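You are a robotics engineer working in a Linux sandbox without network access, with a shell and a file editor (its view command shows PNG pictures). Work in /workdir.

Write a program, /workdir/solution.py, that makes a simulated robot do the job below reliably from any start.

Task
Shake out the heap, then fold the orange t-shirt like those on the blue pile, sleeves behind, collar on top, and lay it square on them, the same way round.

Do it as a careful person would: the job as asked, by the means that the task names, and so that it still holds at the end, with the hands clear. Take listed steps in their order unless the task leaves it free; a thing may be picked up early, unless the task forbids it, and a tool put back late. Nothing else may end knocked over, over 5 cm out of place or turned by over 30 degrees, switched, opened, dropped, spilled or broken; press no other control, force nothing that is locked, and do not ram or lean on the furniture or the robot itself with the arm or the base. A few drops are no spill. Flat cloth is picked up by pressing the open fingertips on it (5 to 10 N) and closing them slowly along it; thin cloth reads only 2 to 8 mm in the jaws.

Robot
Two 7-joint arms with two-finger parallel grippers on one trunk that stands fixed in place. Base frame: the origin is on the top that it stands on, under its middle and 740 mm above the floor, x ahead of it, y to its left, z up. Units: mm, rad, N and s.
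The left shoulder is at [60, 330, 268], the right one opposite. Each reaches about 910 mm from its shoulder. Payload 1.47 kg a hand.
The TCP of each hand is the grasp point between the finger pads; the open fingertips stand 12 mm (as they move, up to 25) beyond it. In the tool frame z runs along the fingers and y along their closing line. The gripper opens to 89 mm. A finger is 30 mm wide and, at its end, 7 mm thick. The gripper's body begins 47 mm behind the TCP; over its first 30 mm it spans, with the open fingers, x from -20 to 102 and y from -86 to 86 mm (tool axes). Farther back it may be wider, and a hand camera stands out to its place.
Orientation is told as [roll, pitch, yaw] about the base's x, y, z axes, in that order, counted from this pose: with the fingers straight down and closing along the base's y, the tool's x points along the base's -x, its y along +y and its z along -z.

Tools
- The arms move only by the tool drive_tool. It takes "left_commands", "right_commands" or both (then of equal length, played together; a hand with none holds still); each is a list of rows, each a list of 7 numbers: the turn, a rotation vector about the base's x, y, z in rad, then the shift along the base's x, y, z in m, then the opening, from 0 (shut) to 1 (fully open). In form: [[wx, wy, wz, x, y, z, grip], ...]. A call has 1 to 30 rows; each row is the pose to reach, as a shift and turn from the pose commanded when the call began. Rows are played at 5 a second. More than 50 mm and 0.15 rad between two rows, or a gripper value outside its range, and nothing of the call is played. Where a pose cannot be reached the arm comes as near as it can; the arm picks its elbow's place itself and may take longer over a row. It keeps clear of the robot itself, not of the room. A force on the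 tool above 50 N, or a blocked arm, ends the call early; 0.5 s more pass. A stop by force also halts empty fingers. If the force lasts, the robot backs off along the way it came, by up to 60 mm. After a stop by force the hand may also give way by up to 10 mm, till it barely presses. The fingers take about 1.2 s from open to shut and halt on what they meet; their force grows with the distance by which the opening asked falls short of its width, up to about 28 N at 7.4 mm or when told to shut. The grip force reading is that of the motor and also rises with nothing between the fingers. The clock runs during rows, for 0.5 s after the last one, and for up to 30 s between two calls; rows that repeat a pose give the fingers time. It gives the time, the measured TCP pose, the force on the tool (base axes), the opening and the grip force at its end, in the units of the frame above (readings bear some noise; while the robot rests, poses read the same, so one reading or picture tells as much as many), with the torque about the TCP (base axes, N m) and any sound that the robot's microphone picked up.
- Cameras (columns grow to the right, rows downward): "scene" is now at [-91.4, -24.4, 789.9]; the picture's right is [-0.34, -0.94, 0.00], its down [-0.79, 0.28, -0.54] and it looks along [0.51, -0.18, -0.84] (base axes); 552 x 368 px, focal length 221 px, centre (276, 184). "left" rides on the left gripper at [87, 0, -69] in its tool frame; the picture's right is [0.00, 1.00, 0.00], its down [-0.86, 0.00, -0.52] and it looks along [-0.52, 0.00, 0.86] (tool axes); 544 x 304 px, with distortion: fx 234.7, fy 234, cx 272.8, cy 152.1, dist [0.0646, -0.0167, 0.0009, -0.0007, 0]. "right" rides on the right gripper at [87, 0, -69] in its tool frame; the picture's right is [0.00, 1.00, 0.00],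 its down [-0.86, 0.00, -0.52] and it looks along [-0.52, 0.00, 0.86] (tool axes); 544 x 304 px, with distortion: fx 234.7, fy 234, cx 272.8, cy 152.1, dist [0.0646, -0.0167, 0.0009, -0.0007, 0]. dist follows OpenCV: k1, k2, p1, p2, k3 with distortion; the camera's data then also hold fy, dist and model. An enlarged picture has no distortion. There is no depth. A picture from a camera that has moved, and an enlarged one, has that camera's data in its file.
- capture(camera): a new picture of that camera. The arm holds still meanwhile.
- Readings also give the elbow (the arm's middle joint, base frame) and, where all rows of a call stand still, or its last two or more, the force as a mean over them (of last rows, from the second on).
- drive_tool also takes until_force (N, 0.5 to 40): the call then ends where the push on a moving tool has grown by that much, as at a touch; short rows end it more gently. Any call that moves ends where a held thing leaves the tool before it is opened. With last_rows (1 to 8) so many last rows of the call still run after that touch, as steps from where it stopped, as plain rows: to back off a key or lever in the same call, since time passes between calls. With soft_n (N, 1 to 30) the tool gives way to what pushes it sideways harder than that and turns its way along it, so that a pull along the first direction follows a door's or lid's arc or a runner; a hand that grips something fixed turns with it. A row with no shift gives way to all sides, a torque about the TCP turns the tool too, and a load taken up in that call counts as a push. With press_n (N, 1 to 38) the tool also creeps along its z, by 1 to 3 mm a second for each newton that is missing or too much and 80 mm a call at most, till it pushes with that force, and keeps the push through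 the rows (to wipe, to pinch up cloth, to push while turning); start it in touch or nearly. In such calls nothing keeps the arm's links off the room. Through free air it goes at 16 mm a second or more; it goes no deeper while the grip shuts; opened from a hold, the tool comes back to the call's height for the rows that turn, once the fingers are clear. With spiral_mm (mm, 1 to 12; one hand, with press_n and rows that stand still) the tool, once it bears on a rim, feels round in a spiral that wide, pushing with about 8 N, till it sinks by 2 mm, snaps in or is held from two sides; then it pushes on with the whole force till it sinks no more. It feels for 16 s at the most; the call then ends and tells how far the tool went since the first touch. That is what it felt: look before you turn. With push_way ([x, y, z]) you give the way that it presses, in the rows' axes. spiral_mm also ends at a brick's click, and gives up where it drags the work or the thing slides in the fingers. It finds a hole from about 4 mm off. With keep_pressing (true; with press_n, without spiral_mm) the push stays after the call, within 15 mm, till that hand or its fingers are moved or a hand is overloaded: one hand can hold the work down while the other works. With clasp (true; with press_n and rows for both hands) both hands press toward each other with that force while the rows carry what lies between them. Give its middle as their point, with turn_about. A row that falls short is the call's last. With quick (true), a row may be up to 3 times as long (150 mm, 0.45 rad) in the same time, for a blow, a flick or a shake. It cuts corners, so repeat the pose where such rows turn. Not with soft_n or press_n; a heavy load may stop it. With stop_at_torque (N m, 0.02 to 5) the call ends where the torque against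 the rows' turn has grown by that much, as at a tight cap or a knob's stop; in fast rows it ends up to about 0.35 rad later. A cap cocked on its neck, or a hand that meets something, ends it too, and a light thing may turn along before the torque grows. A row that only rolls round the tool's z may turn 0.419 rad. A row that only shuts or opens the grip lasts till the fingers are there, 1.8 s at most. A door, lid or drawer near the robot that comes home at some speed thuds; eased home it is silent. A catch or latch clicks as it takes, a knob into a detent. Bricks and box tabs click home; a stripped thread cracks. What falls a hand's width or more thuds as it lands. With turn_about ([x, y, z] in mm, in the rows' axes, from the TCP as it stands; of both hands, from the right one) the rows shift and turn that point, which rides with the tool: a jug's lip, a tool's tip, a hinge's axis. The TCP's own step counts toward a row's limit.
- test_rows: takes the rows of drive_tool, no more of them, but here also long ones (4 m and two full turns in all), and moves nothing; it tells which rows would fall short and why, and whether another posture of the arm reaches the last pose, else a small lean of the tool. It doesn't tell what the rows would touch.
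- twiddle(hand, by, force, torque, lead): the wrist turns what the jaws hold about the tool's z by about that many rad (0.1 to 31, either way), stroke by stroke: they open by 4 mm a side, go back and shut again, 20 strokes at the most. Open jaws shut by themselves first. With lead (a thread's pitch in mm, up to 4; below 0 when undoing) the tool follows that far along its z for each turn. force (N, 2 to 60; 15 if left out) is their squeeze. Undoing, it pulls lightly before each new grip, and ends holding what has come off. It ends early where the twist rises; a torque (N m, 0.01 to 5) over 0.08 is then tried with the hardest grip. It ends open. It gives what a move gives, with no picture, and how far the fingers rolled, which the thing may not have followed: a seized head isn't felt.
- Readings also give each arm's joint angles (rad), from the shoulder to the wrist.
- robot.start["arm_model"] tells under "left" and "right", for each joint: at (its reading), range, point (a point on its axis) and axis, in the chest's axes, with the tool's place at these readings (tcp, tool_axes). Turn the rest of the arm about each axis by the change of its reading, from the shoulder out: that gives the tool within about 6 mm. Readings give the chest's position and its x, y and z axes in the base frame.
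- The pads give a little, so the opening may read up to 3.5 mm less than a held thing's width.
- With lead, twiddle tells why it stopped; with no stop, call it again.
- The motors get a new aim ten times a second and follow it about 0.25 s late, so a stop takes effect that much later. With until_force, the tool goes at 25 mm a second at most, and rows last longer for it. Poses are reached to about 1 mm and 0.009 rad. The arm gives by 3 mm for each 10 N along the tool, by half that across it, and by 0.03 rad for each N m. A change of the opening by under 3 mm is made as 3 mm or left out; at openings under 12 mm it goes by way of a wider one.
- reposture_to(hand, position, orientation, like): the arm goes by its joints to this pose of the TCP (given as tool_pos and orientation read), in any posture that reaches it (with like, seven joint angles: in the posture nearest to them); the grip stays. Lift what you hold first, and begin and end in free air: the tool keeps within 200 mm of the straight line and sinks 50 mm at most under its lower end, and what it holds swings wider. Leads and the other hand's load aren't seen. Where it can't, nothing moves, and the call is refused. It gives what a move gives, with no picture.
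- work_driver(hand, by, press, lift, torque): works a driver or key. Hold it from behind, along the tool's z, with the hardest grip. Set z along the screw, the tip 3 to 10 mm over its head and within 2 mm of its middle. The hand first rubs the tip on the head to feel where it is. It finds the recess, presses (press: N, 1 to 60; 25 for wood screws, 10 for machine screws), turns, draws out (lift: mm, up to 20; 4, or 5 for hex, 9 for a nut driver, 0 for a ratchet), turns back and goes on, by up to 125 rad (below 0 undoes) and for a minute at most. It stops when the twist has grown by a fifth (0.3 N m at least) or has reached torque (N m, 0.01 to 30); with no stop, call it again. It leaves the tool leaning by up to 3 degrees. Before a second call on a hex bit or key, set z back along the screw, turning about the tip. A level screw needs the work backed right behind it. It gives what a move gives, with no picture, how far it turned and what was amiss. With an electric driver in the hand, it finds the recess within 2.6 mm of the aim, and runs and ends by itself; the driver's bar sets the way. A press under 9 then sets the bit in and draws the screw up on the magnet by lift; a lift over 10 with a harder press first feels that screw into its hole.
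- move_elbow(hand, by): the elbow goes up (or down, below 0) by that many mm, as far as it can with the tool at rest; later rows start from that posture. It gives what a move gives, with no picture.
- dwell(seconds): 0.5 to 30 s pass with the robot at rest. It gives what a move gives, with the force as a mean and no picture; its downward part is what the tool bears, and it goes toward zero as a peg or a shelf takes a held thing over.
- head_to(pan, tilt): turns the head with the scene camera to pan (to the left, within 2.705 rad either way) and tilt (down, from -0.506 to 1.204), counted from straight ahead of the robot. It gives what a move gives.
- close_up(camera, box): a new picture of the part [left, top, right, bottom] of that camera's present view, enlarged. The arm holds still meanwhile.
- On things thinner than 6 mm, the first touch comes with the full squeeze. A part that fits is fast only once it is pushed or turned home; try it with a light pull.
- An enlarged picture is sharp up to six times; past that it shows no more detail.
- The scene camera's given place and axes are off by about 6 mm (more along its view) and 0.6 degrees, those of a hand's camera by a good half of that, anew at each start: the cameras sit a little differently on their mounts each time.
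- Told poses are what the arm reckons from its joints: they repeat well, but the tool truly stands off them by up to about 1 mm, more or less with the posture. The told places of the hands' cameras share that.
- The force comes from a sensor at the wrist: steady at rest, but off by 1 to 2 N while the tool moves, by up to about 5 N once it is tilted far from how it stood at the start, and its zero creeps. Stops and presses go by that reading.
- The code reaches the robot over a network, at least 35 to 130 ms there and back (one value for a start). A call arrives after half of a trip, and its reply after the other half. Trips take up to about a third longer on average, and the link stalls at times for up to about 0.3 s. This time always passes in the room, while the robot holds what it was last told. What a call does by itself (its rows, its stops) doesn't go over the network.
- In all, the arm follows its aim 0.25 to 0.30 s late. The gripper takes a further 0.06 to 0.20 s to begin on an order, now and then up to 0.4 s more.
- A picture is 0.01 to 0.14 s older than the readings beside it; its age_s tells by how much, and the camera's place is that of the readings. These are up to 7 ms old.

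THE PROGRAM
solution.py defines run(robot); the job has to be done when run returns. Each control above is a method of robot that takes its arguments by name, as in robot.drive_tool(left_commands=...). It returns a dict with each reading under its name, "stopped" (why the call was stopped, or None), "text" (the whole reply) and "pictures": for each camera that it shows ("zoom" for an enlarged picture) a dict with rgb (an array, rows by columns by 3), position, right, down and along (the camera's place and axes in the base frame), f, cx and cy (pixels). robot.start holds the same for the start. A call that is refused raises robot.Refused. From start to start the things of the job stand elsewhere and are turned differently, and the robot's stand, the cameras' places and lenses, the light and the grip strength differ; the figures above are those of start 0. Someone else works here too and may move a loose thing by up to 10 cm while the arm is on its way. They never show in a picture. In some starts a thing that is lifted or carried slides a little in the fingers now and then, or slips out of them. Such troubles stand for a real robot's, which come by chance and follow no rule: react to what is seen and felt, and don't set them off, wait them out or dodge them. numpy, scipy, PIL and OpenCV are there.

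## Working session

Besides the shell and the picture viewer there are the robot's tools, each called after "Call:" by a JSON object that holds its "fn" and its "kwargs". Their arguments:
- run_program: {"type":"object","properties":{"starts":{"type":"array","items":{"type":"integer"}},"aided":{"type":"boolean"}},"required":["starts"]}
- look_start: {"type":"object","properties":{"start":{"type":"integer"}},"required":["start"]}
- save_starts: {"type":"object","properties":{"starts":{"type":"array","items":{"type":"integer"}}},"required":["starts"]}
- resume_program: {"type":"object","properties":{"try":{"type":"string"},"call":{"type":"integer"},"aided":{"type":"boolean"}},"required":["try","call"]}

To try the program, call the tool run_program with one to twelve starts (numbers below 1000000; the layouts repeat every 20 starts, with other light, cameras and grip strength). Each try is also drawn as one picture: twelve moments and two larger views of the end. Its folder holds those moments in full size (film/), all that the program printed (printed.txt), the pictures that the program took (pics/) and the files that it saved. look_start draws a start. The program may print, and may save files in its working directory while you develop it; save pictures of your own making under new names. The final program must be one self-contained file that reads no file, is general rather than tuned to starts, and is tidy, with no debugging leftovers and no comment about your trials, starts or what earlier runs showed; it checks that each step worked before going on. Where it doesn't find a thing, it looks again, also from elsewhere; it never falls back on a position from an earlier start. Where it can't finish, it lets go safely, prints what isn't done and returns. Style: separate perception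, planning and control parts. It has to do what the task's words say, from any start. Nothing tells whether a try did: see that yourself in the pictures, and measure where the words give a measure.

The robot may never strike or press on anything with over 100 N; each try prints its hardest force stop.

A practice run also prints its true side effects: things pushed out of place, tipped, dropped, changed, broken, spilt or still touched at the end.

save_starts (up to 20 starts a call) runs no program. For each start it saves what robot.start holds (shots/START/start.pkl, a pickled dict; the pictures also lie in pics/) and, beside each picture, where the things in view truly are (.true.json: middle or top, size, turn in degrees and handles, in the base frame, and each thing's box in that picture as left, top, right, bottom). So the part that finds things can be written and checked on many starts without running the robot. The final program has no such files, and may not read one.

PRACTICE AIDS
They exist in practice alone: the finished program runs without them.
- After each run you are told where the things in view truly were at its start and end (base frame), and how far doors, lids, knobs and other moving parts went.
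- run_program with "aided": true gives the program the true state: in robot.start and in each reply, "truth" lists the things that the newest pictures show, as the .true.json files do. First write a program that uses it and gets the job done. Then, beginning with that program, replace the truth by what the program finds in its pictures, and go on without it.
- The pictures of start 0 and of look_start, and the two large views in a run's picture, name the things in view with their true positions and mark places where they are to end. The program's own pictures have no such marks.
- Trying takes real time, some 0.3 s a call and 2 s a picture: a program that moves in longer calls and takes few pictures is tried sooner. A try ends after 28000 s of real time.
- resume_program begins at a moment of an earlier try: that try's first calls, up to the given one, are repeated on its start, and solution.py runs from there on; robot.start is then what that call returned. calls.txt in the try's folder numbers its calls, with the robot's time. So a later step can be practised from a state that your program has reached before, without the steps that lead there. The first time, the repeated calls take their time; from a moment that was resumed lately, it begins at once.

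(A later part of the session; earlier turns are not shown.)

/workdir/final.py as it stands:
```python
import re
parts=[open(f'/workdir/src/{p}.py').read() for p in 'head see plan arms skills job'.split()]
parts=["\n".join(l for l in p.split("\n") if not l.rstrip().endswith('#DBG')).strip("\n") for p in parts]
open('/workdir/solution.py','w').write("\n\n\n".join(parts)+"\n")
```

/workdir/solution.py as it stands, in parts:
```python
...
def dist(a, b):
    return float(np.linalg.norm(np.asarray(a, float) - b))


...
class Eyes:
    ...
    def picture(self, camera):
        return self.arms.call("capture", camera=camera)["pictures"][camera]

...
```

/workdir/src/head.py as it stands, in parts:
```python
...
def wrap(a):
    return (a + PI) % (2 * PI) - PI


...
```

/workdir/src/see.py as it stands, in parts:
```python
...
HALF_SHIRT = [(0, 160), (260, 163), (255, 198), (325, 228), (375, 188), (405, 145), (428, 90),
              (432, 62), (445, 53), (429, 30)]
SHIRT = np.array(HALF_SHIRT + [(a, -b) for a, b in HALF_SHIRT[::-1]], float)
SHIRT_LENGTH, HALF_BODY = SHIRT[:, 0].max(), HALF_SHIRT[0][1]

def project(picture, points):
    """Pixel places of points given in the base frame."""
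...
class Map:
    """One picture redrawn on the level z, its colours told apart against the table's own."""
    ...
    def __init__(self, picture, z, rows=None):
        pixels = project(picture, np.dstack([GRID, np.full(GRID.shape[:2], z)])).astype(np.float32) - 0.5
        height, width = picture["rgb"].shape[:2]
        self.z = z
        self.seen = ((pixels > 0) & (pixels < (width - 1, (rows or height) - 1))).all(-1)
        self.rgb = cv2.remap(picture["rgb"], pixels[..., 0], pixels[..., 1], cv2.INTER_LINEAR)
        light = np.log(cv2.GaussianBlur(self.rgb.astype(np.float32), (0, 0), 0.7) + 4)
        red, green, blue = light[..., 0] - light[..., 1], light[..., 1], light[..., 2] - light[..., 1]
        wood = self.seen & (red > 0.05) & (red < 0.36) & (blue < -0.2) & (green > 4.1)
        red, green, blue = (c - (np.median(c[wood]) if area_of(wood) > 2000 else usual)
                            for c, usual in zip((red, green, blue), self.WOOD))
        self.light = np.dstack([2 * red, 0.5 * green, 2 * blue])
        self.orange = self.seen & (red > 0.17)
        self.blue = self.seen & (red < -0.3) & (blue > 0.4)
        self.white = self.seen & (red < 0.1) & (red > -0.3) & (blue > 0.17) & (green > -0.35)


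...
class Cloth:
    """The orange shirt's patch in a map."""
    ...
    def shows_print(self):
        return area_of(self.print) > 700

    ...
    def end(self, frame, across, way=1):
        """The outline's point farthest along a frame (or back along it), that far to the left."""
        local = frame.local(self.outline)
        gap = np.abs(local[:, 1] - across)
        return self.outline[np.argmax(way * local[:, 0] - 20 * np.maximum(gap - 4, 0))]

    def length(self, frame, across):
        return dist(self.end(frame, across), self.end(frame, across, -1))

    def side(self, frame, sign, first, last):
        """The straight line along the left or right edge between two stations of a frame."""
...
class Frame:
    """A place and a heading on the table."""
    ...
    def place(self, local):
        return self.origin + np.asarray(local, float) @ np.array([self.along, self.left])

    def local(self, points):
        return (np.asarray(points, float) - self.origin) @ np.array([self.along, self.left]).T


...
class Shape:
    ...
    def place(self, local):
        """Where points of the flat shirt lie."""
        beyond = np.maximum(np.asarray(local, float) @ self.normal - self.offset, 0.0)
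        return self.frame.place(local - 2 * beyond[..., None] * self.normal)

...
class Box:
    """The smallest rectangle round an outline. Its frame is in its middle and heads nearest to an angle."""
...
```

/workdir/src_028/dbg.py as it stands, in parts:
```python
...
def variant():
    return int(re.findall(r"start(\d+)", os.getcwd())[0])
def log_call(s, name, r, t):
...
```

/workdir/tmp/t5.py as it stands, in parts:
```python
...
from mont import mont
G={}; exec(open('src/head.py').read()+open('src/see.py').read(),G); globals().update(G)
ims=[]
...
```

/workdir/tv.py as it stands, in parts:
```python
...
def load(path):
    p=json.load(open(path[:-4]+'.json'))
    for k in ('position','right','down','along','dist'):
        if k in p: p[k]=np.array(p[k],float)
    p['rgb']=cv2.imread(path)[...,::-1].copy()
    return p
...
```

```bash
cd /workdir && sed -n 960,1382p solution.py
```

```text
        for area in (self.AREA, self.WIDE):
            with suppress(Trouble):
                self.seen_by_head = Cloth(Map(self.enlarged(area), 5), self.edges)
                if self.seen_by_head.whole or area is self.WIDE:
                    return self.seen_by_head
        for y in (-300, -50, 200):
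            with suppress(Trouble):
                return self.heap(np.array([330.0, y]), 8)
        raise Trouble("the orange shirt is nowhere in view")

    def heap(self, place, z):
        """The shirt from straight above, where its height hides nothing."""
        hand = "left" if place[1] > 50 else "right"
        return Cloth(Map(self.from_above(hand, place, 430), z, 190), self.edges)

    def blue_by_head(self):
        return Map(corrected(self.picture("scene"), self.error), 30)

    def pile(self):
        self.arms.park()
        outline = blue_outline(self.blue_by_head(), (400, 0))
        place = middle_of(outline)
        views = ((110.0, False), (0.0, False), (0.0, True))
        pile = measure_pile(*[self.from_above("left", place, 400, *view) for view in views], place)
        self.pile_patch = painted(outline)
        return pile

    def pile_moved(self):
        """Whether the head sees blue cloth beside the place where the pile was."""
        beside = grown(self.pile_patch, 60) & ~grown(self.pile_patch, 12)
        return area_of(self.blue_by_head().blue & beside) > 1200

    def faults(self, pile):
        """What is wrong with the shirt on the pile, seen from above with the hand turned both ways."""
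        views = [Map(self.from_above("left", pile.frame.origin, 420, turned=turned), pile.top + 25, 190)
                 for turned in (False, True)]
        first, second = (Cloth(view, self.edges) for view in views)
        return faults_of(first.outline + (second.middle - first.middle) / 2, first.shows_print(), pile)

    def check(self, cloth, grips, most_wrong):
        """Where the grips truly lie, as seen by the hands that hover over them."""
        places = []
        for hand, grip in zip(HANDS, grips):
            shift, wrong = shift_between(cloth, Map(self.picture(hand), cloth.z, 165), grip.place)
            if wrong > most_wrong or np.abs(shift).max() > 32:
                raise Trouble("the shirt no longer lies where it was seen")
            places.append(grip.place + shift)
        if cloth is self.seen_by_head:
            self.pixels += [project(corrected(self.scene, self.error), (*g.place, 5)) for g in grips]
            self.places += [(*place, 5) for place in places]
        return places

    def learn(self):
        if self.places:
            before = corrected(self.bare, -self.error)
            self.error = camera_error(self.scene, np.array(self.pixels), np.array(self.places))
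            self.bare = corrected(before, self.error)
            self.edges = table_edges(Map(self.bare, 0))


class Hands:
    """What the two hands do with cloth."""

    HOVER = 122.0

    def __init__(self, arms, eyes):
        self.arms, self.eyes = arms, eyes

    def both(self, way, **options):
        self.arms.move({hand: way for hand in HANDS}, **options)

    def holds(self, hand):
        return self.arms.pose[hand][6] < 1 and self.arms.width(hand) > 0.8

    def line(self):
        """The middle between the hands, the angle from the right one to the left one, and their distance."""
        left, right = (self.arms.at(hand) for hand in HANDS)
        return (left + right) / 2, angle_of(left - right), dist(left[:2], right[:2])

    def hover(self, grips, goal=None, level=0.0, detour=0.0, nearer=0.0):
        """Brings the open hands over their grips; where these are close, the hands keep and lean apart."""
        span = grips[0].place - grips[1].place
        apart = unit(span) * np.clip((220 - np.linalg.norm(span)) / 50, 0, 1.3)
        goals = {hand: dict(p=(*(grip.place + 15 * sign * apart), level + self.HOVER + detour), yaw=yaw,
                            lean=-0.1 * sign * apart, w=grip.opening)
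                 for hand, grip, yaw, sign in zip(HANDS, grips, yaws_for(grips, goal, nearer), (1, -1))}
        self.arms.travel(goals, [dict(z=level + self.HOVER)], hold=2)

    def pinch(self, cloth, grips, goal=None, heap=False, abreast=False, level=0.0):
        """Checks from above that the cloth lies where it was seen, and pinches it with both hands."""
        level = max(level, cloth.z - 8)
        self.hover(grips, goal, level, 60 if heap else 0)
        places = self.eyes.check(cloth, grips, 0.3 if heap else 0.15)
        self.eyes.learn()
        if abreast:
            shift = np.mean([place - grip.place for place, grip in zip(places, grips)], axis=0)
            places = [grip.place + shift for grip in grips]
        edge = self.eyes.edges[0]
        self.close_at([(min(x, edge - 5 + 12 * abs(grip.closing[0])), y) for (x, y), grip in zip(places, grips)], level)
        if max(np.hypot(*self.arms.force(hand)[:2]) for hand in HANDS) > 15:
            raise Trouble("a finger has caught on something")
        self.check_hold()

    def close_at(self, places, level):
        """Presses the open fingertips on the cloth and closes them along it.

        At the table's far edge they first draw the cloth back, leaning so that the outer finger stays above the edge.
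        """
        back = np.clip(max(x for x, _ in places) + 26 - self.eyes.edges[0], 0, 45)
        leans = {hand: self.arms.lean(hand) for hand in HANDS}
        self.arms.move({hand: [dict(p=(*place, level + z), lean=leans[hand] + (0.07 * (back > 0), 0))
                               for z in (70, TIP + 16, TIP + 6)] for hand, place in zip(HANDS, places)}, step=60)
        self.arms.move({hand: [dict(n=3), dict(by=(-back, 0, 0)), dict(lean=leans[hand]), dict(w=0, n=4)]
                        for hand in HANDS}, step=12, press_n=7)

    def check_hold(self):
        if not all(self.holds(hand) for hand in HANDS):
            raise Trouble("a hand holds no cloth")

    def carry(self, middles, angle=None, span=None, inward=None, **options):
        """Takes the middle between the hands along a path; they turn and part on the way to its last point.

        With an inward lean given, the fingers keep it, so that they don't shear the cloth between them.
        """
        start, first_angle, first_span = self.line()
        turn = 0.0 if angle is None else wrap(angle - first_angle)
        span = first_span if span is None else span
        last = middles[-2] if len(middles) > 1 else start
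        count = max(1, int(np.ceil(abs(turn) / 0.3)))
        shares = np.append(np.zeros(len(middles) - 1), np.arange(1, count + 1) / count)
        ways = {hand: [] for hand in HANDS}
        for middle, share in zip([*middles[:-1], *np.linspace(last, middles[-1], count + 1)[1:]], shares):
            left = heading(first_angle + share * turn)
            for hand, sign in zip(HANDS, (1, -1)):
                p = middle + np.append(sign * left * (first_span + share * (span - first_span)) / 2, 0.0)
                ways[hand].append(dict(p=p, yaw=self.arms.yaw(hand) + share * turn))
                if inward is not None:
                    ways[hand][-1]["lean"] = lean_to_reach(hand, p, -sign * inward * left, -perp(left))
        self.arms.move(ways, **options)
        self.check_hold()

    def shake(self, by, times=2):
        by = np.array(by, float)
        self.both([dict(by=-by), dict(by=by)] * times, step=149, quick=True)
        self.check_hold()

    def stretch(self, most):
        """Parts the hands until the cloth between them is taut, and eases it again."""
        middle = self.line()[0]
        self.carry([middle], span=most, until_force=3)
        self.carry([middle], span=self.line()[2] - 7)

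    def release(self, onward, opening=36.0, hands=HANDS, sweep=0.0):
        """Opens so that the finger on the cloth's side stays where it is, brushes onward, and rises."""
        onward = np.append(onward, 0.0)
        way = [dict(w=opening, by=onward * opening / 2, n=3), dict(n=1),
               dict(by=sweep * (onward + (0, 0, 0.4)), n=1 + int(sweep / 15)), dict(by=(0, 0, 100))]
        self.arms.move({hand: way for hand in hands})

    def turn_over(self, way, radii, short):
        self.arms.move({hand: [dict(p=self.arms.at(hand) + (*(onward * way), up)) for onward, up in arc(radius, short)]
                        for hand, radius in zip(HANDS, radii)})
        self.check_hold()
        self.release(way, sweep=25)

    def set_down(self, frame, places, nearer=0.0):
        """Puts the open fingertips on the cloth at two places of its frame."""
        self.hover([Grip(place, frame.along, 30) for place in frame.place(places)], nearer=nearer)
        self.both([dict(z=70), dict(z=TIP + 16), dict(z=TIP + 6)], step=60)

    def slide(self, frame, goal, places):
        """Presses the cloth at two places of its frame and draws it along the table into another frame."""
        self.set_down(frame, places)
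        turn = wrap(goal.angle - frame.angle)
        self.arms.move({hand: [dict(n=3), dict(p=place, yaw=self.arms.yaw(hand) + turn)]
                        for hand, place in zip(HANDS, goal.place(places))}, step=20, press_n=4)
        self.both([dict(by=(0, 0, 95))])

    def untuck(self, frame, sides):
        """Draws sleeves inward along the table, so that a cuff rolled under comes out, and back again."""
        self.set_down(frame, [(330, 138), (330, -138)], nearer=130)
        ways = {hand: [dict(n=3)] for hand in HANDS}
        for side in sides:
            out = np.append(SIDE[side] * frame.left, 0.0)
            for hand in HANDS:
                ways[hand] += [dict(by=by * out * (hand == side)) for by in (-100, 105)]
        self.arms.move(ways, step=20, press_n=4)
        self.both([dict(by=(0, 0, 95))])

    def drop(self):
        """Opens the hands where they are, and parks them."""
        self.arms.sync()
        with suppress(Trouble):
            self.both([dict(w=45, n=3)])
        with suppress(Trouble):
            self.arms.park()

    def let_go(self, lane):
        """Lays whatever is still held on the free part of the table, and lifts the hands clear."""
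        self.arms.sync()
        holding = [hand for hand in HANDS if self.holds(hand)]
        low = [hand for hand in holding if self.arms.at(hand)[2] < 60]
        free = [hand for hand in HANDS if hand not in holding or len(low) == len(holding)]
        if free:
            self.arms.move({hand: [dict(w=45), dict(z=max(self.arms.at(hand)[2], 170))] for hand in free})
            self.arms.park(free)
        if len(free) == 1:
            self.arms.move({holding[0]: [dict(z=450), dict(p=(270, lane, 450)), dict(p=(490, lane, 70))]})
        elif not free:
            self.carry([(*self.line()[0][:2], 450), (270, lane, 450)], PI / 2)
            self.carry([(490, lane, 70)])
        if len(free) < 2:
            self.release((1, 0), 45, holding)


class Job:
    """The steps of the task. Each begins with a fresh look, and names the step that is to follow it."""

    HEAD_POSES = ((0.0, 0.9), (0.15, 1.0), (-0.15, 0.8))

    def __init__(self, robot):
        self.arms = Arms(robot)
        self.eyes = Eyes(self.arms)
        self.hands = Hands(self.arms, self.eyes)
        self.pile = None
        self.holds = ["heap"]
        self.failures = self.new_lays = self.tries = 0
        self.untucked = False
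        self.step = self.survey

    @property
    def far_edge(self):
        return self.eyes.edges[0]

    @property
    def hem_x(self):
        """Where the hem of the flat shirt is to lie."""
        return self.far_edge - 422

    def lane(self):
        """The y at which the flat shirt lies clear of the pile."""
        return min(free_lane(self.pile, SHIRT, self.hem_x, 56).origin[1], -20.0)

    def start_over(self):
        self.step, self.new_lays = self.spread, 0
        self.holds.append("fold")

    def require(self, condition, reason):
        """Where the folding has gone wrong, the shirt is shaken out again."""
        if not condition:
            self.start_over()
            raise Trouble(reason)

    def look(self):
        """The shirt as it lies now. The pile is measured anew if someone has moved it."""
        self.arms.park()
        if self.eyes.pile_moved():
            with suppress(Trouble):
                self.pile = self.eyes.pile()
        return self.eyes.cloth()

    def survey(self):
        self.eyes.survey(*self.HEAD_POSES[self.failures % len(self.HEAD_POSES)])
        self.pile = self.eyes.pile()
        self.step = self.spread

    def heap_hold(self, cloth):
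        """A closer view of a shirt that shows no shape, and two places where it can be pinched."""
        if lies_on(self.pile, cloth):
            cloth = self.eyes.heap(self.pile.frame.origin, self.pile.top + 23)
            return cloth, collar_grips(cloth, self.pile.frame)
        with suppress(Trouble):
            close = self.eyes.heap(cloth.middle - (20, 0), 8)
            cloth = close if close.whole else cloth
        room = ~self.pile.covers(GRID, 42) & (GRID[..., 0] > 150) & (GRID[..., 0] < self.far_edge + 10)
        return cloth, tip_grips(cloth, room, self.holds.count("tips") + self.failures)

    def spread(self):
        """Lifts the shirt by two places, shakes it and lays it out, until it lies flat and face down."""
        cloth, last = self.look(), self.holds[-1]
        flat, folded = fit_shirt(cloth, {"heap": None, "side": -PI / 2}.get(last, 0.0))
        is_flat = last == "shoulders" and self.failures < 2 and lies_flat(cloth, flat, self.lane())
        if is_flat:
            if self.straighten_and_fold(cloth, flat.frame):
                return
            self.new_lays += 1
        hold, grips = next_hold(cloth, folded, "hem" if self.failures == 2 else last)
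        stuck = self.failures > 3 or (not is_flat and going_round(self.holds + [hold]))
        at_pile = lies_on(self.pile, cloth) or self.pile.covers([grip.place for grip in grips], 40).any()
        if stuck or at_pile or is_shapeless(cloth, folded):
            hold, (cloth, grips) = "tips", self.heap_hold(cloth)
        self.hands.pinch(cloth, grips, Frame((350, -50), 0), heap=hold == "tips")
        self.holds.append(hold)
        self.untucked = False
        self.shake_out(hold)

    def shake_out(self, hold):
        hands, lane = self.hands, self.lane()
        middle, _, span = hands.line()
        hands.carry([middle + (0, 0, 95), (380, max(lane, -100), 480)], PI / 2, span if hold == "tips" else span - 15)
        if hold == "tips":
            hands.shake((0, 0, 120))
        hands.stretch(540 if hold == "tips" else span + 20)
        hands.shake((100, 0, 0) if hold == "hem" else (0, 0, 90))
        path = lay_path(hold, lane, self.far_edge)
        hands.carry(path[:1], hold=3)
        hands.carry(path[1:])
        hands.release(unit(np.subtract(path[-1], path[-2])[:2]), 44)

    def straighten_and_fold(self, cloth, frame):
        """Takes the flat shirt one step on: off the table's edge, away from the pile, cuffs out, left side in.

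        False if it has to be laid out anew.
        """
        grips, way, radii = side_fold(cloth, frame, 1, self.pile.width / 2)
        overhang, aside = frame.origin[0] - self.hem_x, clearance_slide(self.pile, grips[0])
        tucked = short_sleeves(cloth, frame, self.eyes.edges[1], 205 if self.untucked else 232)
        if overhang > 20:
            self.hands.slide(frame, Frame(frame.place((-overhang, 0)), frame.angle), [(45, 120), (45, -120)])
        elif not collar_is_out(cloth, frame, self.far_edge):
            return False
        elif aside:
            self.hands.slide(frame, Frame(frame.origin - (0, aside + 6), frame.angle), [(330, -110), (90, -110)])
        elif tucked and not self.untucked:
            self.hands.untuck(frame, tucked)
            self.untucked = True
        elif tucked and self.new_lays < 2:
            return False
        else:
            self.fold_side(cloth, grips, way, radii)
            self.step = self.fold_right
        return True

    def fold_side(self, cloth, grips, way, radii):
        self.hands.pinch(cloth, grips)
        self.hands.turn_over(way, radii, 0.3)

    def fold_right(self):
        """Folds the right side in, or first draws the shirt into the room that the left fold has freed."""
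        cloth = self.look()
        _, shape = fit_shirt(cloth, 0.0)
        self.require(shape.score > 0.86 and abs(wrap(shape.frame.angle)) < 0.35, "the left side is not folded straight")
        frame = shape.frame
        outline = clipped(SHIRT, np.array([0.0, 1.0]), self.pile.width / 2)
        goal = free_lane(self.pile, outline, frame.origin[0], 18, (0.0, -0.08, -0.16))
        if frame.origin[1] < goal.origin[1] - 35:
            self.hands.slide(frame, goal, [(330, 68), (60, 68)])
        else:
            self.fold_side(cloth, *side_fold(cloth, frame, -1, self.pile.width / 2))
            self.step = self.fold_half

    def fold_half(self):
        """Folds the hem up to the shoulders."""
        cloth = self.look()
        box = Box(cloth.outline, 0.0)
        self.require(abs(box.width - self.pile.width) < 24 and box.length > 400 and box.fill > 0.86,
                     "the sides are not folded straight")
        grips, beyond = near_grips(cloth, box, 12, 42, 136)
        radius = beyond - grips[0].drag() - self.pile.length - 5
        self.hands.pinch(cloth, grips, Frame(box.frame.place((150, 0)), box.frame.angle), abreast=True)
        self.hands.turn_over(grips[0].closing, [radius] * 2, 0.1)
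        self.step = self.stack

    def stack(self):
        """Lifts the folded shirt by its fold, so that it turns face up, and lays it on the pile, collar first."""
        cloth = self.look()
        box = Box(cloth.outline, 0.0)
        misfit = max(abs(box.length - self.pile.length), abs(box.width - self.pile.width))
        self.require(misfit < 26 and box.fill > 0.82, "the folded shirt has not the pile's shape")
        self.pile = self.eyes.pile()
        grips, beyond = near_grips(cloth, box, 10 + 4 * self.failures, 42, 156)
        hands, frame, path = self.hands, self.pile.frame, stack_path(self.pile, box.length)
        hands.pinch(cloth, grips, frame, abreast=True, level=6)
        if min(self.arms.width(hand) for hand in HANDS) < 4 and self.failures < 2:
            raise Trouble("a hand holds only the outer layers")
        middle, _, span = hands.line()
        lifted = middle[:2] + grips[0].closing * beyond * 0.5
        hands.carry([(*lifted, TIP + beyond * 0.7), (*lifted, path[0][2])], step=35)
        self.require(not self.eyes.pile_moved(), "the pile was moved")
        hands.carry(path[:1], frame.angle + PI / 2, span + 4, 0.13, step=30, hold=4)
        hands.carry(path[1:], inward=0.13, step=25)
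        hands.release(frame.along, sweep=15)
        self.step = self.check

    def check(self):
        """Looks at the shirt on the pile. One that is not neat is taken off again, twice at the most."""
        self.arms.park()
        faults = self.eyes.faults(self.pile)
        self.arms.park()
        self.tries += 1
        reason = "the shirt is on the pile, but " + " and ".join(faults)
        self.require(not faults or self.tries > 2, reason)
        if faults:
            print("Not done: %s." % reason)
        self.step = None

    def recover(self):
        """Frees the hands after a step that went wrong; one that keeps going wrong is given up."""
        self.failures += 1
        if self.failures > 2 and self.step not in (self.survey, self.spread):
            self.start_over()
        try:
            self.hands.let_go(self.lane() if self.pile else 0.0)
        except Trouble:
            self.hands.drop()


def run(robot):
    job = Job(robot)
    reason = "the shirt would not lie flat"
    for _ in range(MOST_STEPS):
        try:
            job.step()
            job.failures = 0
        except Trouble as trouble:
            reason = str(trouble)
            job.recover()
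        if job.step is None:
            return
        if job.failures > 7:
            break
    job.hands.drop()
    print("Not done: the shirt is not folded on the pile (%s)." % reason)
```

```bash
cd /workdir && cp -r src src_029pre && cat > e11.py <<'EOF'
import re
p='src/see.py'
s=open(p).read()
s=s.replace("SHIRT_LENGTH, HALF_BODY = SHIRT[:, 0].max(), HALF_SHIRT[0][1]","HALF_BODY = HALF_SHIRT[0][1]")
s=s.replace('''    def length(self, frame, across):
        return dist(self.end(frame, across), self.end(frame, across, -1))

''','')
s=s.replace('''        self.rgb = cv2.remap(picture["rgb"], pixels[..., 0], pixels[..., 1], cv2.INTER_LINEAR)
        light = np.log(cv2.GaussianBlur(self.rgb.astype(np.float32), (0, 0), 0.7) + 4)
''','''        rgb = cv2.remap(picture["rgb"], pixels[..., 0], pixels[..., 1], cv2.INTER_LINEAR)
        self.rgb = rgb  #DBG
        light = np.log(cv2.GaussianBlur(rgb.astype(np.float32), (0, 0), 0.7) + 4)
''')
open(p,'w').write(s)
EOF
python3 e11.py && grep -n "SHIRT_LENGTH\|\.length(" src/*.py; sh b.sh && python3 mock.py 0 401 180 61 | tail -5; python3 final.py && python3 unused.py; wc -l solution.py; grep -c DBG solution.py; cp -r src src_029; cp solution.py solution_029.py
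```

```text
lanes -220.0 -30.0 -0.16
mock ok 246.6000000000004
method never called Job far_edge
method never called Job hem_x
method never called Job spread
method never called Job fold_right
method never called Job fold_half
unused run
undefined []
1379 solution.py
0
```

Call:
{"fn": "run_program", "kwargs": {"starts": [1000,1001,1002,1003,1004,1005,1006,1007,1008,1009,1010,1011]}}

```text
start 1000: the program ran to its end; ended at 381 s after 214 calls; force stops 0; side effects: none; picture: runs/029_start1000/film.png
truly, at the start (base frame, mm): orange t-shirt middle [392.0, -119.0, 32.0], its own corners (two of the hem, then the upper outer ends) [[471.0, -115.0, 1.0], [399.0, -124.0, 1.0], [343.0, -21.0, 1.0], [447.0, -196.0, 1.0]], the middle of its top edge [308.0, -97.0, 5.0], 20% lying open
truly, at the end (base frame, mm): orange t-shirt middle [396.0, 391.0, 55.0], its own corners (two of the hem, then the upper outer ends) [[369.0, 308.0, 46.0], [318.0, 396.0, 48.0], [363.0, 371.0, 56.0], [326.0, 404.0, 51.0]], the middle of its top edge [282.0, 327.0, 43.0], 31% lying open; folded blue t-shirt middle [376.0, 380.0, 31.0], turned 124.0 degrees; folded blue t-shirt middle [371.0, 375.0, 10.0], turned 121.0 degrees; yellow dish towel middle [181.0, 691.0, 29.0], its own corners [[67.0, 745.0, 6.0], [165.0, 699.0, 1.0], [259.0, 643.0, 1.0], [150.0, 630.0, 1.0]], 16% lying open

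start 1001: the program ran to its end; ended at 323 s after 179 calls; force stops 0; side effects: none; picture: runs/029_start1001/film.png
truly, at the start (base frame, mm): orange t-shirt middle [392.0, -119.0, 32.0], its own corners (two of the hem, then the upper outer ends) [[471.0, -115.0, 1.0], [399.0, -124.0, 1.0], [343.0, -21.0, 1.0], [447.0, -196.0, 1.0]], the middle of its top edge [308.0, -97.0, 5.0], 20% lying open; folded blue t-shirt middle [354.0, 228.0, 31.0], turned 77.0 degrees; folded blue t-shirt middle [344.0, 229.0, 10.0], turned 74.0 degrees
truly, at the end (base frame, mm): orange t-shirt middle [368.0, 222.0, 53.0], its own corners (two of the hem, then the upper outer ends) [[270.0, 206.0, 47.0], [287.0, 270.0, 48.0], [329.0, 176.0, 59.0], [347.0, 297.0, 51.0]], the middle of its top edge [252.0, 249.0, 43.0], 27% lying open; folded blue t-shirt middle [354.0, 228.0, 31.0], turned 77.0 degrees; folded blue t-shirt middle [344.0, 229.0, 10.0], turned 74.0 degrees; yellow dish towel middle [180.0, 691.0, 29.0], its own corners [[67.0, 745.0, 6.0], [165.0, 699.0, 1.0], [259.0, 643.0, 1.0], [150.0, 630.0, 1.0]], 16% lying open

start 1002: the program ran to its end; ended at 351 s after 190 calls; force stops 0; side effects: none; picture: runs/029_start1002/film.png
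truly, at the start (base frame, mm): orange t-shirt middle [392.0, -119.0, 32.0], its own corners (two of the hem, then the upper outer ends) [[471.0, -115.0, 1.0], [399.0, -124.0, 1.0], [343.0, -21.0, 1.0], [447.0, -196.0, 1.0]], the middle of its top edge [308.0, -97.0, 5.0], 20% lying open
truly, at the end (base frame, mm): orange t-shirt middle [388.0, 308.0, 54.0], its own corners (two of the hem, then the upper outer ends) [[301.0, 258.0, 48.0], [304.0, 336.0, 57.0], [344.0, 267.0, 58.0], [350.0, 336.0, 57.0]], the middle of its top edge [274.0, 306.0, 43.0], 29% lying open; folded blue t-shirt middle [367.0, 308.0, 31.0], turned 93.0 degrees; folded blue t-shirt middle [355.0, 302.0, 10.0], turned 91.0 degrees; yellow dish towel middle [180.0, 691.0, 29.0], its own corners [[67.0, 745.0, 6.0], [165.0, 699.0, 1.0], [259.0, 643.0, 1.0], [150.0, 630.0, 1.0]], 16% lying open

start 1003: the program ran to its end; ended at 355 s after 190 calls; force stops 0; side effects: none; picture: runs/029_start1003/film.png
truly, at the start (base frame, mm): orange t-shirt middle [392.0, -119.0, 32.0], its own corners (two of the hem, then the upper outer ends) [[471.0, -115.0, 1.0], [399.0, -124.0, 1.0], [343.0, -21.0, 1.0], [447.0, -196.0, 1.0]], the middle of its top edge [308.0, -97.0, 5.0], 20% lying open
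truly, at the end (base frame, mm): orange t-shirt middle [439.0, 251.0, 55.0], its own corners (two of the hem, then the upper outer ends) [[362.0, 196.0, 47.0], [359.0, 283.0, 47.0], [409.0, 202.0, 70.0], [379.0, 290.0, 55.0]], the middle of its top edge [318.0, 241.0, 43.0], 29% lying open; folded blue t-shirt middle [419.0, 251.0, 31.0], turned 96.0 degrees; folded blue t-shirt middle [407.0, 242.0, 10.0], turned 93.0 degrees; yellow dish towel middle [180.0, 691.0, 29.0], its own corners [[67.0, 745.0, 6.0], [165.0, 699.0, 1.0], [259.0, 643.0, 1.0], [150.0, 630.0, 1.0]], 16% lying open

start 1004: the program ran to its end; ended at 356 s after 190 calls; force stops 0; side effects: none; picture: runs/029_start1004/film.png
truly, at the start (base frame, mm): orange t-shirt middle [392.0, -119.0, 32.0], its own corners (two of the hem, then the upper outer ends) [[471.0, -115.0, 1.0], [399.0, -124.0, 1.0], [343.0, -21.0, 1.0], [447.0, -196.0, 1.0]], the middle of its top edge [308.0, -97.0, 5.0], 20% lying open
truly, at the end (base frame, mm): orange t-shirt middle [414.0, 376.0, 55.0], its own corners (two of the hem, then the upper outer ends) [[365.0, 300.0, 55.0], [321.0, 367.0, 50.0], [411.0, 317.0, 65.0], [358.0, 377.0, 58.0]], the middle of its top edge [312.0, 316.0, 43.0], 28% lying open; folded blue t-shirt middle [394.0, 373.0, 31.0], turned 120.0 degrees; folded blue t-shirt middle [388.0, 369.0, 10.0], turned 118.0 degrees; yellow dish towel middle [180.0, 691.0, 29.0], its own corners [[67.0, 745.0, 6.0], [165.0, 699.0, 1.0], [259.0, 643.0, 1.0], [150.0, 630.0, 1.0]], 16% lying open

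start 1005: the program ran to its end; ended at 429 s after 228 calls; force stops 0; side effects: none; picture: runs/029_start1005/film.png
truly, at the start (base frame, mm): orange t-shirt middle [398.0, -101.0, 32.0], its own corners (two of the hem, then the upper outer ends) [[319.0, -105.0, 1.0], [391.0, -96.0, 1.0], [447.0, -199.0, 1.0], [343.0, -24.0, 1.0]], the middle of its top edge [482.0, -123.0, 5.0], 20% lying open
truly, at the end (base frame, mm): orange t-shirt middle [372.0, 365.0, 55.0], its own corners (two of the hem, then the upper outer ends) [[275.0, 350.0, 49.0], [310.0, 426.0, 47.0], [329.0, 328.0, 64.0], [346.0, 398.0, 52.0]], the middle of its top edge [262.0, 399.0, 43.0], 29% lying open; folded blue t-shirt middle [361.0, 370.0, 31.0], turned 75.0 degrees; folded blue t-shirt middle [351.0, 370.0, 10.0], turned 73.0 degrees; yellow dish towel middle [181.0, 691.0, 29.0], its own corners [[67.0, 745.0, 6.0], [165.0, 699.0, 1.0], [259.0, 643.0, 1.0], [150.0, 630.0, 1.0]], 16% lying open

start 1006: the program ran to its end; ended at 342 s after 179 calls; force stops 0; side effects: none; picture: runs/029_start1006/film.png
truly, at the start (base frame, mm): orange t-shirt middle [392.0, -119.0, 32.0], its own corners (two of the hem, then the upper outer ends) [[471.0, -115.0, 1.0], [399.0, -124.0, 1.0], [343.0, -21.0, 1.0], [447.0, -196.0, 1.0]], the middle of its top edge [308.0, -97.0, 5.0], 20% lying open
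truly, at the end (base frame, mm): orange t-shirt middle [464.0, 332.0, 55.0], its own corners (two of the hem, then the upper outer ends) [[383.0, 272.0, 50.0], [391.0, 362.0, 48.0], [428.0, 296.0, 66.0], [425.0, 358.0, 60.0]], the middle of its top edge [343.0, 343.0, 43.0], 29% lying open; folded blue t-shirt middle [446.0, 333.0, 31.0], turned 90.0 degrees; folded blue t-shirt middle [436.0, 330.0, 10.0], turned 88.0 degrees; yellow dish towel middle [180.0, 691.0, 29.0], its own corners [[67.0, 745.0, 6.0], [165.0, 699.0, 1.0], [259.0, 643.0, 1.0], [150.0, 630.0, 1.0]], 16% lying open

start 1007: the program ran to its end; ended at 433 s after 228 calls; force stops 0; side effects: none; picture: runs/029_start1007/film.png
truly, at the start (base frame, mm): orange t-shirt middle [398.0, -101.0, 32.0], its own corners (two of the hem, then the upper outer ends) [[319.0, -105.0, 1.0], [391.0, -96.0, 1.0], [447.0, -199.0, 1.0], [343.0, -24.0, 1.0]], the middle of its top edge [482.0, -123.0, 5.0], 20% lying open; folded blue t-shirt middle [417.0, 223.0, 31.0], turned 79.0 degrees; folded blue t-shirt middle [407.0, 225.0, 10.0], turned 76.0 degrees
truly, at the end (base frame, mm): orange t-shirt middle [434.0, 217.0, 55.0], its own corners (two of the hem, then the upper outer ends) [[339.0, 170.0, 45.0], [369.0, 279.0, 46.0], [401.0, 185.0, 61.0], [404.0, 256.0, 57.0]], the middle of its top edge [315.0, 248.0, 43.0], 30% lying open; folded blue t-shirt middle [417.0, 223.0, 31.0], turned 79.0 degrees; folded blue t-shirt middle [407.0, 225.0, 10.0], turned 76.0 degrees; yellow dish towel middle [180.0, 691.0, 29.0], its own corners [[67.0, 745.0, 6.0], [165.0, 699.0, 1.0], [259.0, 643.0, 1.0], [150.0, 630.0, 1.0]], 16% lying open

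start 1008: the program ran to its end; ended at 315 s after 168 calls; force stops 0; side effects: none; picture: runs/029_start1008/film.png
truly, at the start (base frame, mm): orange t-shirt middle [392.0, -119.0, 32.0], its own corners (two of the hem, then the upper outer ends) [[471.0, -115.0, 1.0], [399.0, -124.0, 1.0], [343.0, -21.0, 1.0], [447.0, -196.0, 1.0]], the middle of its top edge [308.0, -97.0, 5.0], 20% lying open
truly, at the end (base frame, mm): orange t-shirt middle [367.0, 377.0, 55.0], its own corners (two of the hem, then the upper outer ends) [[275.0, 321.0, 47.0], [296.0, 414.0, 53.0], [336.0, 325.0, 65.0], [326.0, 437.0, 57.0]], the middle of its top edge [252.0, 384.0, 43.0], 27% lying open; folded blue t-shirt middle [355.0, 379.0, 31.0], turned 88.0 degrees; folded blue t-shirt middle [345.0, 378.0, 10.0], turned 85.0 degrees; yellow dish towel middle [180.0, 691.0, 29.0], its own corners [[67.0, 745.0, 6.0], [165.0, 699.0, 1.0], [259.0, 643.0, 1.0], [150.0, 630.0, 1.0]], 16% lying open

start 1009: the program ran to its end; ended at 450 s after 228 calls; force stops 0; side effects: none; picture: runs/029_start1009/film.png
truly, at the start (base frame, mm): orange t-shirt middle [398.0, -101.0, 32.0], its own corners (two of the hem, then the upper outer ends) [[319.0, -105.0, 1.0], [391.0, -96.0, 1.0], [447.0, -199.0, 1.0], [343.0, -24.0, 1.0]], the middle of its top edge [482.0, -123.0, 5.0], 20% lying open; folded blue t-shirt middle [394.0, 207.0, 31.0], turned 90.0 degrees; folded blue t-shirt middle [384.0, 204.0, 10.0], turned 87.0 degrees
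truly, at the end (base frame, mm): orange t-shirt middle [413.0, 207.0, 55.0], its own corners (two of the hem, then the upper outer ends) [[327.0, 182.0, 43.0], [349.0, 252.0, 46.0], [380.0, 190.0, 65.0], [364.0, 250.0, 53.0]], the middle of its top edge [287.0, 207.0, 43.0], 30% lying open; folded blue t-shirt middle [394.0, 207.0, 31.0], turned 90.0 degrees; yellow dish towel middle [181.0, 691.0, 29.0], its own corners [[67.0, 745.0, 6.0], [165.0, 699.0, 1.0], [259.0, 643.0, 1.0], [150.0, 630.0, 1.0]], 16% lying open; folded blue t-shirt middle [384.0, 204.0, 10.0], turned 87.0 degrees

start 1010: the program ran to its end; ended at 427 s after 228 calls; force stops 0; side effects: none; picture: runs/029_start1010/film.png
truly, at the start (base frame, mm): orange t-shirt middle [398.0, -101.0, 32.0], its own corners (two of the hem, then the upper outer ends) [[319.0, -105.0, 1.0], [391.0, -96.0, 1.0], [447.0, -199.0, 1.0], [343.0, -24.0, 1.0]], the middle of its top edge [482.0, -123.0, 5.0], 20% lying open; folded blue t-shirt middle [403.0, 256.0, 31.0], turned 96.0 degrees; folded blue t-shirt middle [391.0, 248.0, 10.0], turned 93.0 degrees
truly, at the end (base frame, mm): orange t-shirt middle [420.0, 256.0, 54.0], its own corners (two of the hem, then the upper outer ends) [[329.0, 214.0, 50.0], [329.0, 291.0, 50.0], [380.0, 221.0, 60.0], [383.0, 288.0, 57.0]], the middle of its top edge [304.0, 244.0, 43.0], 29% lying open; folded blue t-shirt middle [403.0, 256.0, 31.0], turned 96.0 degrees; folded blue t-shirt middle [391.0, 248.0, 10.0], turned 93.0 degrees; yellow dish towel middle [181.0, 691.0, 29.0], its own corners [[67.0, 745.0, 6.0], [165.0, 699.0, 1.0], [259.0, 643.0, 1.0], [150.0, 630.0, 1.0]], 16% lying open

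start 1011: the program ran to its end; ended at 446 s after 228 calls; force stops 0; side effects: none; picture: runs/029_start1011/film.png
truly, at the start (base frame, mm): orange t-shirt middle [398.0, -101.0, 32.0], its own corners (two of the hem, then the upper outer ends) [[319.0, -105.0, 1.0], [391.0, -96.0, 1.0], [447.0, -199.0, 1.0], [343.0, -24.0, 1.0]], the middle of its top edge [482.0, -123.0, 5.0], 20% lying open
truly, at the end (base frame, mm): orange t-shirt middle [393.0, 272.0, 55.0], its own corners (two of the hem, then the upper outer ends) [[306.0, 239.0, 43.0], [303.0, 279.0, 54.0], [364.0, 227.0, 61.0], [347.0, 303.0, 51.0]], the middle of its top edge [282.0, 246.0, 43.0], 27% lying open; folded blue t-shirt middle [375.0, 275.0, 31.0], turned 101.0 degrees; folded blue t-shirt middle [364.0, 263.0, 10.0], turned 98.0 degrees; yellow dish towel middle [181.0, 691.0, 29.0], its own corners [[67.0, 745.0, 6.0], [165.0, 699.0, 1.0], [259.0, 643.0, 1.0], [150.0, 630.0, 1.0]], 16% lying open
```

```bash
cd /workdir && cmp solution.py solution_029.py && for d in runs/029_start*; do echo $d $(cat $d/printed.txt | head -3) $(ls $d/pics/*.png | wc -l); done; ls runs/029_start1000 runs/029_start1000/film; ls runs/029_start1000/pics | tail -12; cat tv.py; cat after.py; cat neck.py; cat stick.py
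```

```text
runs/029_start1000 61
runs/029_start1001 49
runs/029_start1002 51
runs/029_start1003 51
runs/029_start1004 51
runs/029_start1005 59
runs/029_start1006 49
runs/029_start1007 59
runs/029_start1008 47
runs/029_start1009 59
runs/029_start1010 59
runs/029_start1011 59
runs/029_start1000:
calls.txt
film
film.png
pics
printed.txt
solution.py

runs/029_start1000/film:
00_0s.png
01_12s.png
02_49s.png
03_70s.png
04_101s.png
05_114s.png
06_166s.png
07_197s.png
08_242s.png
09_286s.png
10_342s.png
11_381s.png
221_left.json
221_left.png
226_left.json
226_left.png
227_right.json
227_right.png
231_scene.json
231_scene.png
241_left.json
241_left.png
244_left.json
244_left.png
import pickle,json,numpy as np,cv2
from lib0 import project
def load(path):
    p=json.load(open(path[:-4]+'.json'))
    for k in ('position','right','down','along','dist'):
        if k in p: p[k]=np.array(p[k],float)
    p['rgb']=cv2.imread(path)[...,::-1].copy()
    return p
def top(pic,x0=-200,x1=700,y0=-550,y1=650,res=2.,z=0):
    xs=np.arange(x1,x0,-res);ys=np.arange(y1,y0,-res)
    X,Y=np.meshgrid(xs,ys,indexing='ij')
    uv=project(pic,np.stack([X,Y,X*0+z],-1)).astype(np.float32)-0.5
    return cv2.remap(pic['rgb'],uv[...,0],uv[...,1],cv2.INTER_LINEAR)
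def grid(im,x1=700,y1=650,res=2.,step=100):
    im=im.copy()
    for x in range(-200,800,step):
        r=int((x1-x)/res); cv2.line(im,(0,r),(im.shape[1],r),(255,255,255),1); cv2.putText(im,str(x),(0,r-2),0,0.35,(255,255,0),1)
    for y in range(-600,800,step):
        c=int((y1-y)/res); cv2.line(im,(c,0),(c,im.shape[0]),(255,255,255),1); cv2.putText(im,str(y),(c+2,10),0,0.35,(255,255,0),1)
    return im
import sys,glob,re,cv2,numpy as np
out=sys.argv[1]; cols=int(sys.argv[2]); w=int(sys.argv[3]); rows=[]
for d in sys.argv[4:]:
    fs=sorted(glob.glob(d+'/d[0-9]*_*.png'),key=lambda f:int(re.search(r'/d(\d+)_',f)[1])); i=[k for k,f in enumerate(fs) if 'profile' in f][0]
    fs=[fs[i-1]]+[f for f in fs[i+1:] if 'spread' not in f or f==fs[-1]]
    t=[]
    for f in fs:
        im=cv2.imread(f); im=cv2.resize(im,(w,int(w*0.79))); cv2.putText(im,d[-3:]+' '+f.split('/')[-1][:-4],(2,14),0,0.45,(0,255,255),1); t.append(im)
    while len(t)%cols: t.append(t[0]*0)
    rows+= [np.hstack(t[k:k+cols]) for k in range(0,len(t),cols)]
cv2.imwrite(out,np.vstack(rows))
import sys,re,ast,numpy as np
for d in sys.argv[1:]:
    L=open(d+'/log.txt').read().split('\n'); out=[]
    for i,l in enumerate(L):
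        m=re.match(r'\s+TRUTH (\S+(?: folded)?) (\[\[.*?\]\]) neck (\[.*?\])',l)
        if m and m[1] in('strip','packet','down','end'):
            own=np.array(ast.literal_eval(m[2]),float); neck=np.array(ast.literal_eval(m[3]))
            # last hands
            hl=[x for x in L[:i] if '|l ' in x][-1]; h=re.findall(r'\|[lr] (-?\d+) (-?\d+) (-?\d+)',hl); h=np.array(h,float)
            if neck[2]>60 or m[1]=='down':
                mid=h.mean(0); u=(h[0]-h[1])[:2]; u/=np.linalg.norm(u); out.append(f"{m[1]}:{(neck[:2]-mid[:2])@u:.0f}")
    inp=[l for l in L if 'INPILE' in l][-1]
    print(d[-8:],' '.join(out),re.search(r'box.*top \S+',inp)[0])
import sys,re,glob,numpy as np,cv2
out=[];ims=[]
for d in sorted(glob.glob('runs/02[0-8]_*')):
    fs=sorted(glob.glob(d+'/d*_result.png'))
    if not fs: continue
    im0=cv2.imread(fs[0]); im=cv2.medianBlur(im0,3).astype(float)
    red=np.log((im[...,2]+4)/(im[...,1]+4)); base=np.median(red[(red>0.05)&(red<0.36)&(im[...,1]>60)])
    mask=cv2.morphologyEx((red>base+0.17).astype(np.uint8),cv2.MORPH_CLOSE,np.ones((3,3))); mask=cv2.morphologyEx(mask,cv2.MORPH_OPEN,np.ones((3,3)))
    c=max(cv2.findContours(mask,cv2.RETR_EXTERNAL,cv2.CHAIN_APPROX_NONE)[0],key=cv2.contourArea)[:,0].astype(float)
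    P=np.c_[160-c[:,1],200-c[:,0]]
    res=[]
    for sg in(1,-1):
        ss=np.arange(P[:,0].min()+35,P[:,0].max()-15,6)
        b=np.array([(sg*P[np.abs(P[:,0]-s)<3,1]).max() for s in ss])
        sl=np.median([(b[i]-b[j])/(ss[i]-ss[j]) for i in range(len(b)) for j in range(i)]); r=b-sl*ss
        res+= [r.max()-np.median(r), b.max()-np.median(b), b.max()-np.percentile(b,15)]
    t=open(d+'/log.txt').read(); f=re.search(r'FAULTS (.*)',t)
    out.append((max(res[1],res[4]),d[5:],np.round(res).astype(int),f[1] if f else '',im0))
out.sort(key=lambda o:-o[0])
for o in out[:21]: print(o[1],o[2],o[3])
print(len(out),[ (o[1][-3:],int(o[0])) for o in out if o[1][:3] in('027','028')])
t=[]
for o in out[:21]:
    im=cv2.resize(o[4][10:310,50:350],(280,280)); cv2.putText(im,f"{o[1]} {o[0]:.0f}",(2,14),0,0.5,(0,255,255),1); t.append(im)
cv2.imwrite('s.png',np.vstack([np.hstack(t[k:k+7]) for k in range(0,21,7)]))
```

View /workdir/runs/029_start1000/film.png

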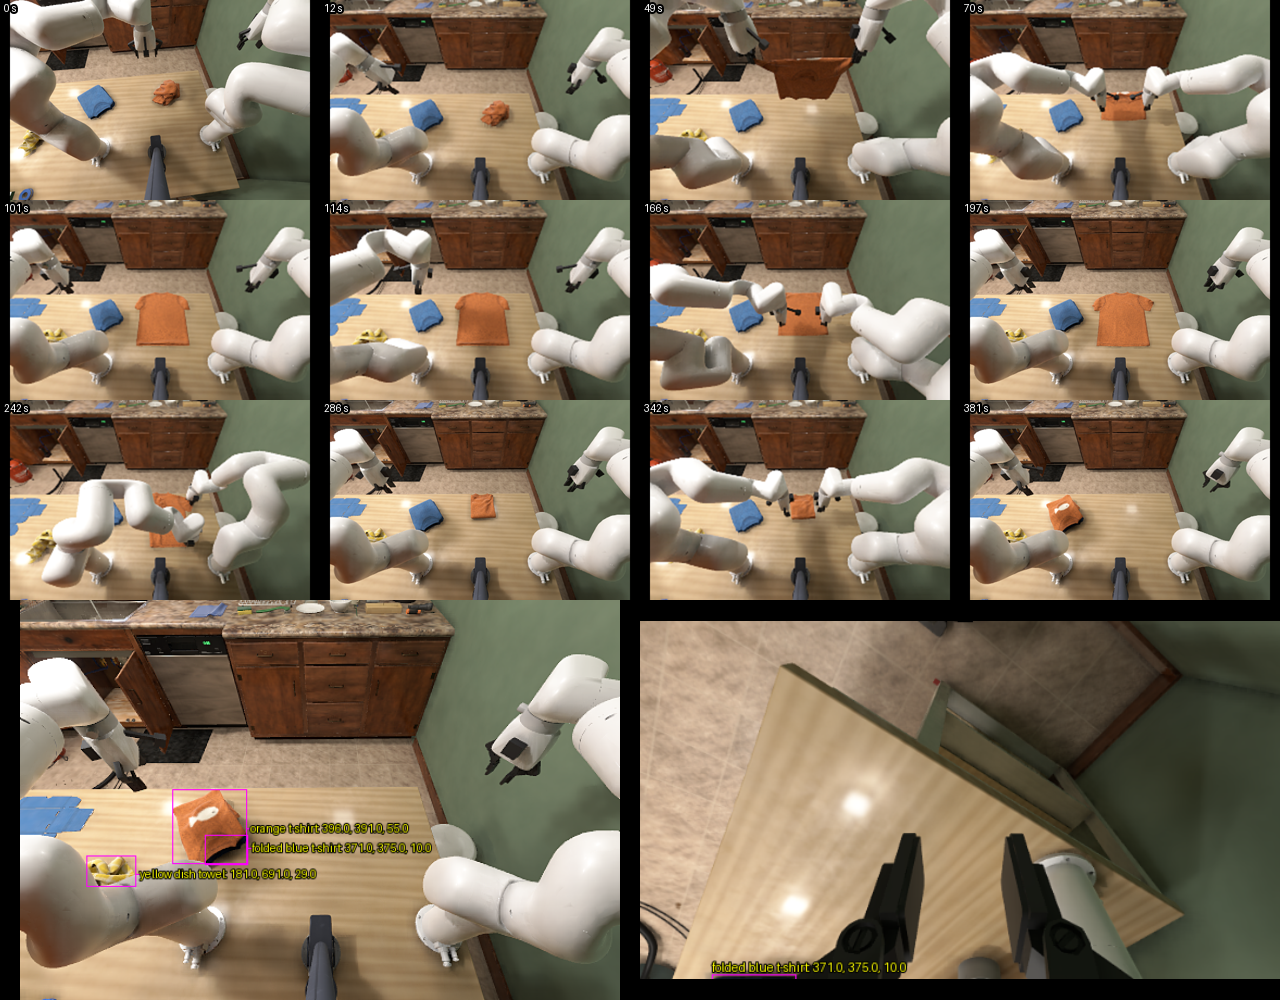

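```bash
cd /workdir && cat > judge.py <<'EOF'
"""python3 judge.py out.png runs/NNN_start* : from-above end views in the true pile's frame, with measures"""
import sys,glob,re,numpy as np,cv2,tv
import solution_029 as S
PILES={0:(375,380,124),1:(354,228,77),2:(367,308,93),3:(419,251,96),4:(394,373,120),5:(361,370,75),6:(446,333,90),7:(417,223,79),8:(355,379,88),9:(394,207,90),10:(403,256,96),11:(374,275,101),12:(401,180,61),13:(346,220,112),14:(416,265,92),15:(374,304,72),16:(405,191,90),17:(388,360,117),18:(395,329,60),19:(370,333,98)}
def view(pic,fr,z):
    a,b=np.meshgrid(160-np.arange(320.),160-np.arange(320.),indexing='ij')
    P=fr.place(np.dstack([a,b]))
    uv=S.project(pic,np.dstack([P,np.full(a.shape,z)])).astype(np.float32)-0.5
    return cv2.remap(pic['rgb'],uv[...,0],uv[...,1],cv2.INTER_CUBIC)
tiles=[]
for d in sys.argv[2:]:
    n=int(re.search(r'start(\d+)',d)[1]); x,y,yaw=PILES[n%20]
    fr=S.Frame((x,y),np.radians(yaw-90))
    fs=sorted(glob.glob(d+'/pics/*_left.png'),key=lambda f:int(f.split('/')[-1].split('_')[0]))[-2:]
    pics=[tv.load(f) for f in fs]
    cl=[S.Cloth(S.Map(p,55,190),(2000,-2000)) for p in pics]
    sh=(cl[1].middle-cl[0].middle)/2
    loc=fr.local(cl[0].outline+sh); box=S.Box(cl[0].outline+sh,fr.angle)
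    s0,s1,b0,b1=loc[:,0].min(),loc[:,0].max(),loc[:,1].min(),loc[:,1].max()
    mid=loc[(loc[:,0]>s0+35)&(loc[:,0]<s1-15),1]
    bul=[v.max()-np.median(v) for v in (mid[mid>0],-mid[mid<0])]
    print(n,'edges beyond pile: collar %+.0f fold %+.0f left %+.0f right %+.0f | box %.0f x %.0f turn %+.1f fill %.2f bulge %.0f %.0f print %s'%(-s0-114.5,s1-114.5,b1-94.5,-b0-94.5,box.width,box.length,np.degrees(S.wrap(box.frame.angle-fr.angle)),box.fill,*bul,cl[0].shows_print()))
    f2=S.Frame(fr.origin-sh,fr.angle)
    im=view(pics[0],f2,55)[...,::-1].copy()
    cv2.rectangle(im,(160-94,160-114),(160+94,160+114),(0,255,0),1); cv2.putText(im,str(n),(3,16),0,0.6,(0,255,255),2)
    tiles.append(cv2.resize(im,(400,400),interpolation=cv2.INTER_CUBIC))
while len(tiles)%4: tiles.append(tiles[0]*0)
cv2.imwrite(sys.argv[1],np.vstack([np.hstack(tiles[k:k+4]) for k in range(0,len(tiles),4)]))
EOF
python3 judge.py j029.png runs/029_start*
python3 - <<'EOF'
import numpy as np
exec(open('/workdir/judge.py').read().split('\n')[3])
N={1000:(282,327),1001:(252,249),1002:(274,306),1003:(318,241),1004:(312,316),1005:(262,399),1006:(343,343),1007:(315,248),1008:(252,384),1009:(287,207),1010:(304,244),1011:(282,246)}
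for n,p in N.items():
    x,y,a=PILES[n%20]; a=np.radians(a-90); d=np.subtract(p,(x,y))
    print(n,'neck s %.0f lateral %.0f'%(d@[np.cos(a),np.sin(a)],d@[-np.sin(a),np.cos(a)]))
EOF
```

```text
1000 edges beyond pile: collar +4 fold +20 left -1 right +10 | box 198 x 252 turn +0.6 fill 0.88 bulge 4 10 print True
1001 edges beyond pile: collar +2 fold +7 left -8 right +5 | box 186 x 235 turn +2.7 fill 0.89 bulge 2 10 print True
1002 edges beyond pile: collar -13 fold +11 left +2 right +8 | box 199 x 228 turn -0.8 fill 0.87 bulge 10 8 print True
1003 edges beyond pile: collar +0 fold +13 left +1 right +9 | box 198 x 242 turn +1.8 fill 0.89 bulge 4 8 print True
1004 edges beyond pile: collar -1 fold +13 left -7 right +9 | box 190 x 233 turn +3.7 fill 0.91 bulge 2 6 print True
1005 edges beyond pile: collar -1 fold +3 left +5 right +9 | box 203 x 230 turn +1.5 fill 0.87 bulge 7 6 print True
1006 edges beyond pile: collar -1 fold +8 left +3 right +8 | box 200 x 236 turn +0.0 fill 0.90 bulge 4 6 print True
1007 edges beyond pile: collar +4 fold +13 left +4 right +14 | box 207 x 246 turn +1.4 fill 0.87 bulge 5 9 print True
1008 edges beyond pile: collar -2 fold +2 left -6 right +2 | box 184 x 228 turn +0.9 fill 0.88 bulge 4 7 print True
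1009 edges beyond pile: collar +2 fold +13 left +3 right +8 | box 201 x 243 turn -1.1 fill 0.91 bulge 4 4 print True
1010 edges beyond pile: collar -2 fold +9 left +7 right +9 | box 204 x 232 turn -1.6 fill 0.87 bulge 10 5 print True
1011 edges beyond pile: collar -7 fold +4 left -9 right +12 | box 193 x 223 turn +1.9 fill 0.88 bulge 4 5 print True
1000 neck s -107 lateral 8
1001 neck s -104 lateral -2
1002 neck s -93 lateral 3
1003 neck s -101 lateral 1
1004 neck s -100 lateral -8
1005 neck s -103 lateral 2
1006 neck s -103 lateral 10
1007 neck s -105 lateral 5
1008 neck s -103 lateral 1
1009 neck s -107 lateral 0
1010 neck s -100 lateral -2
1011 neck s -96 lateral -11
```

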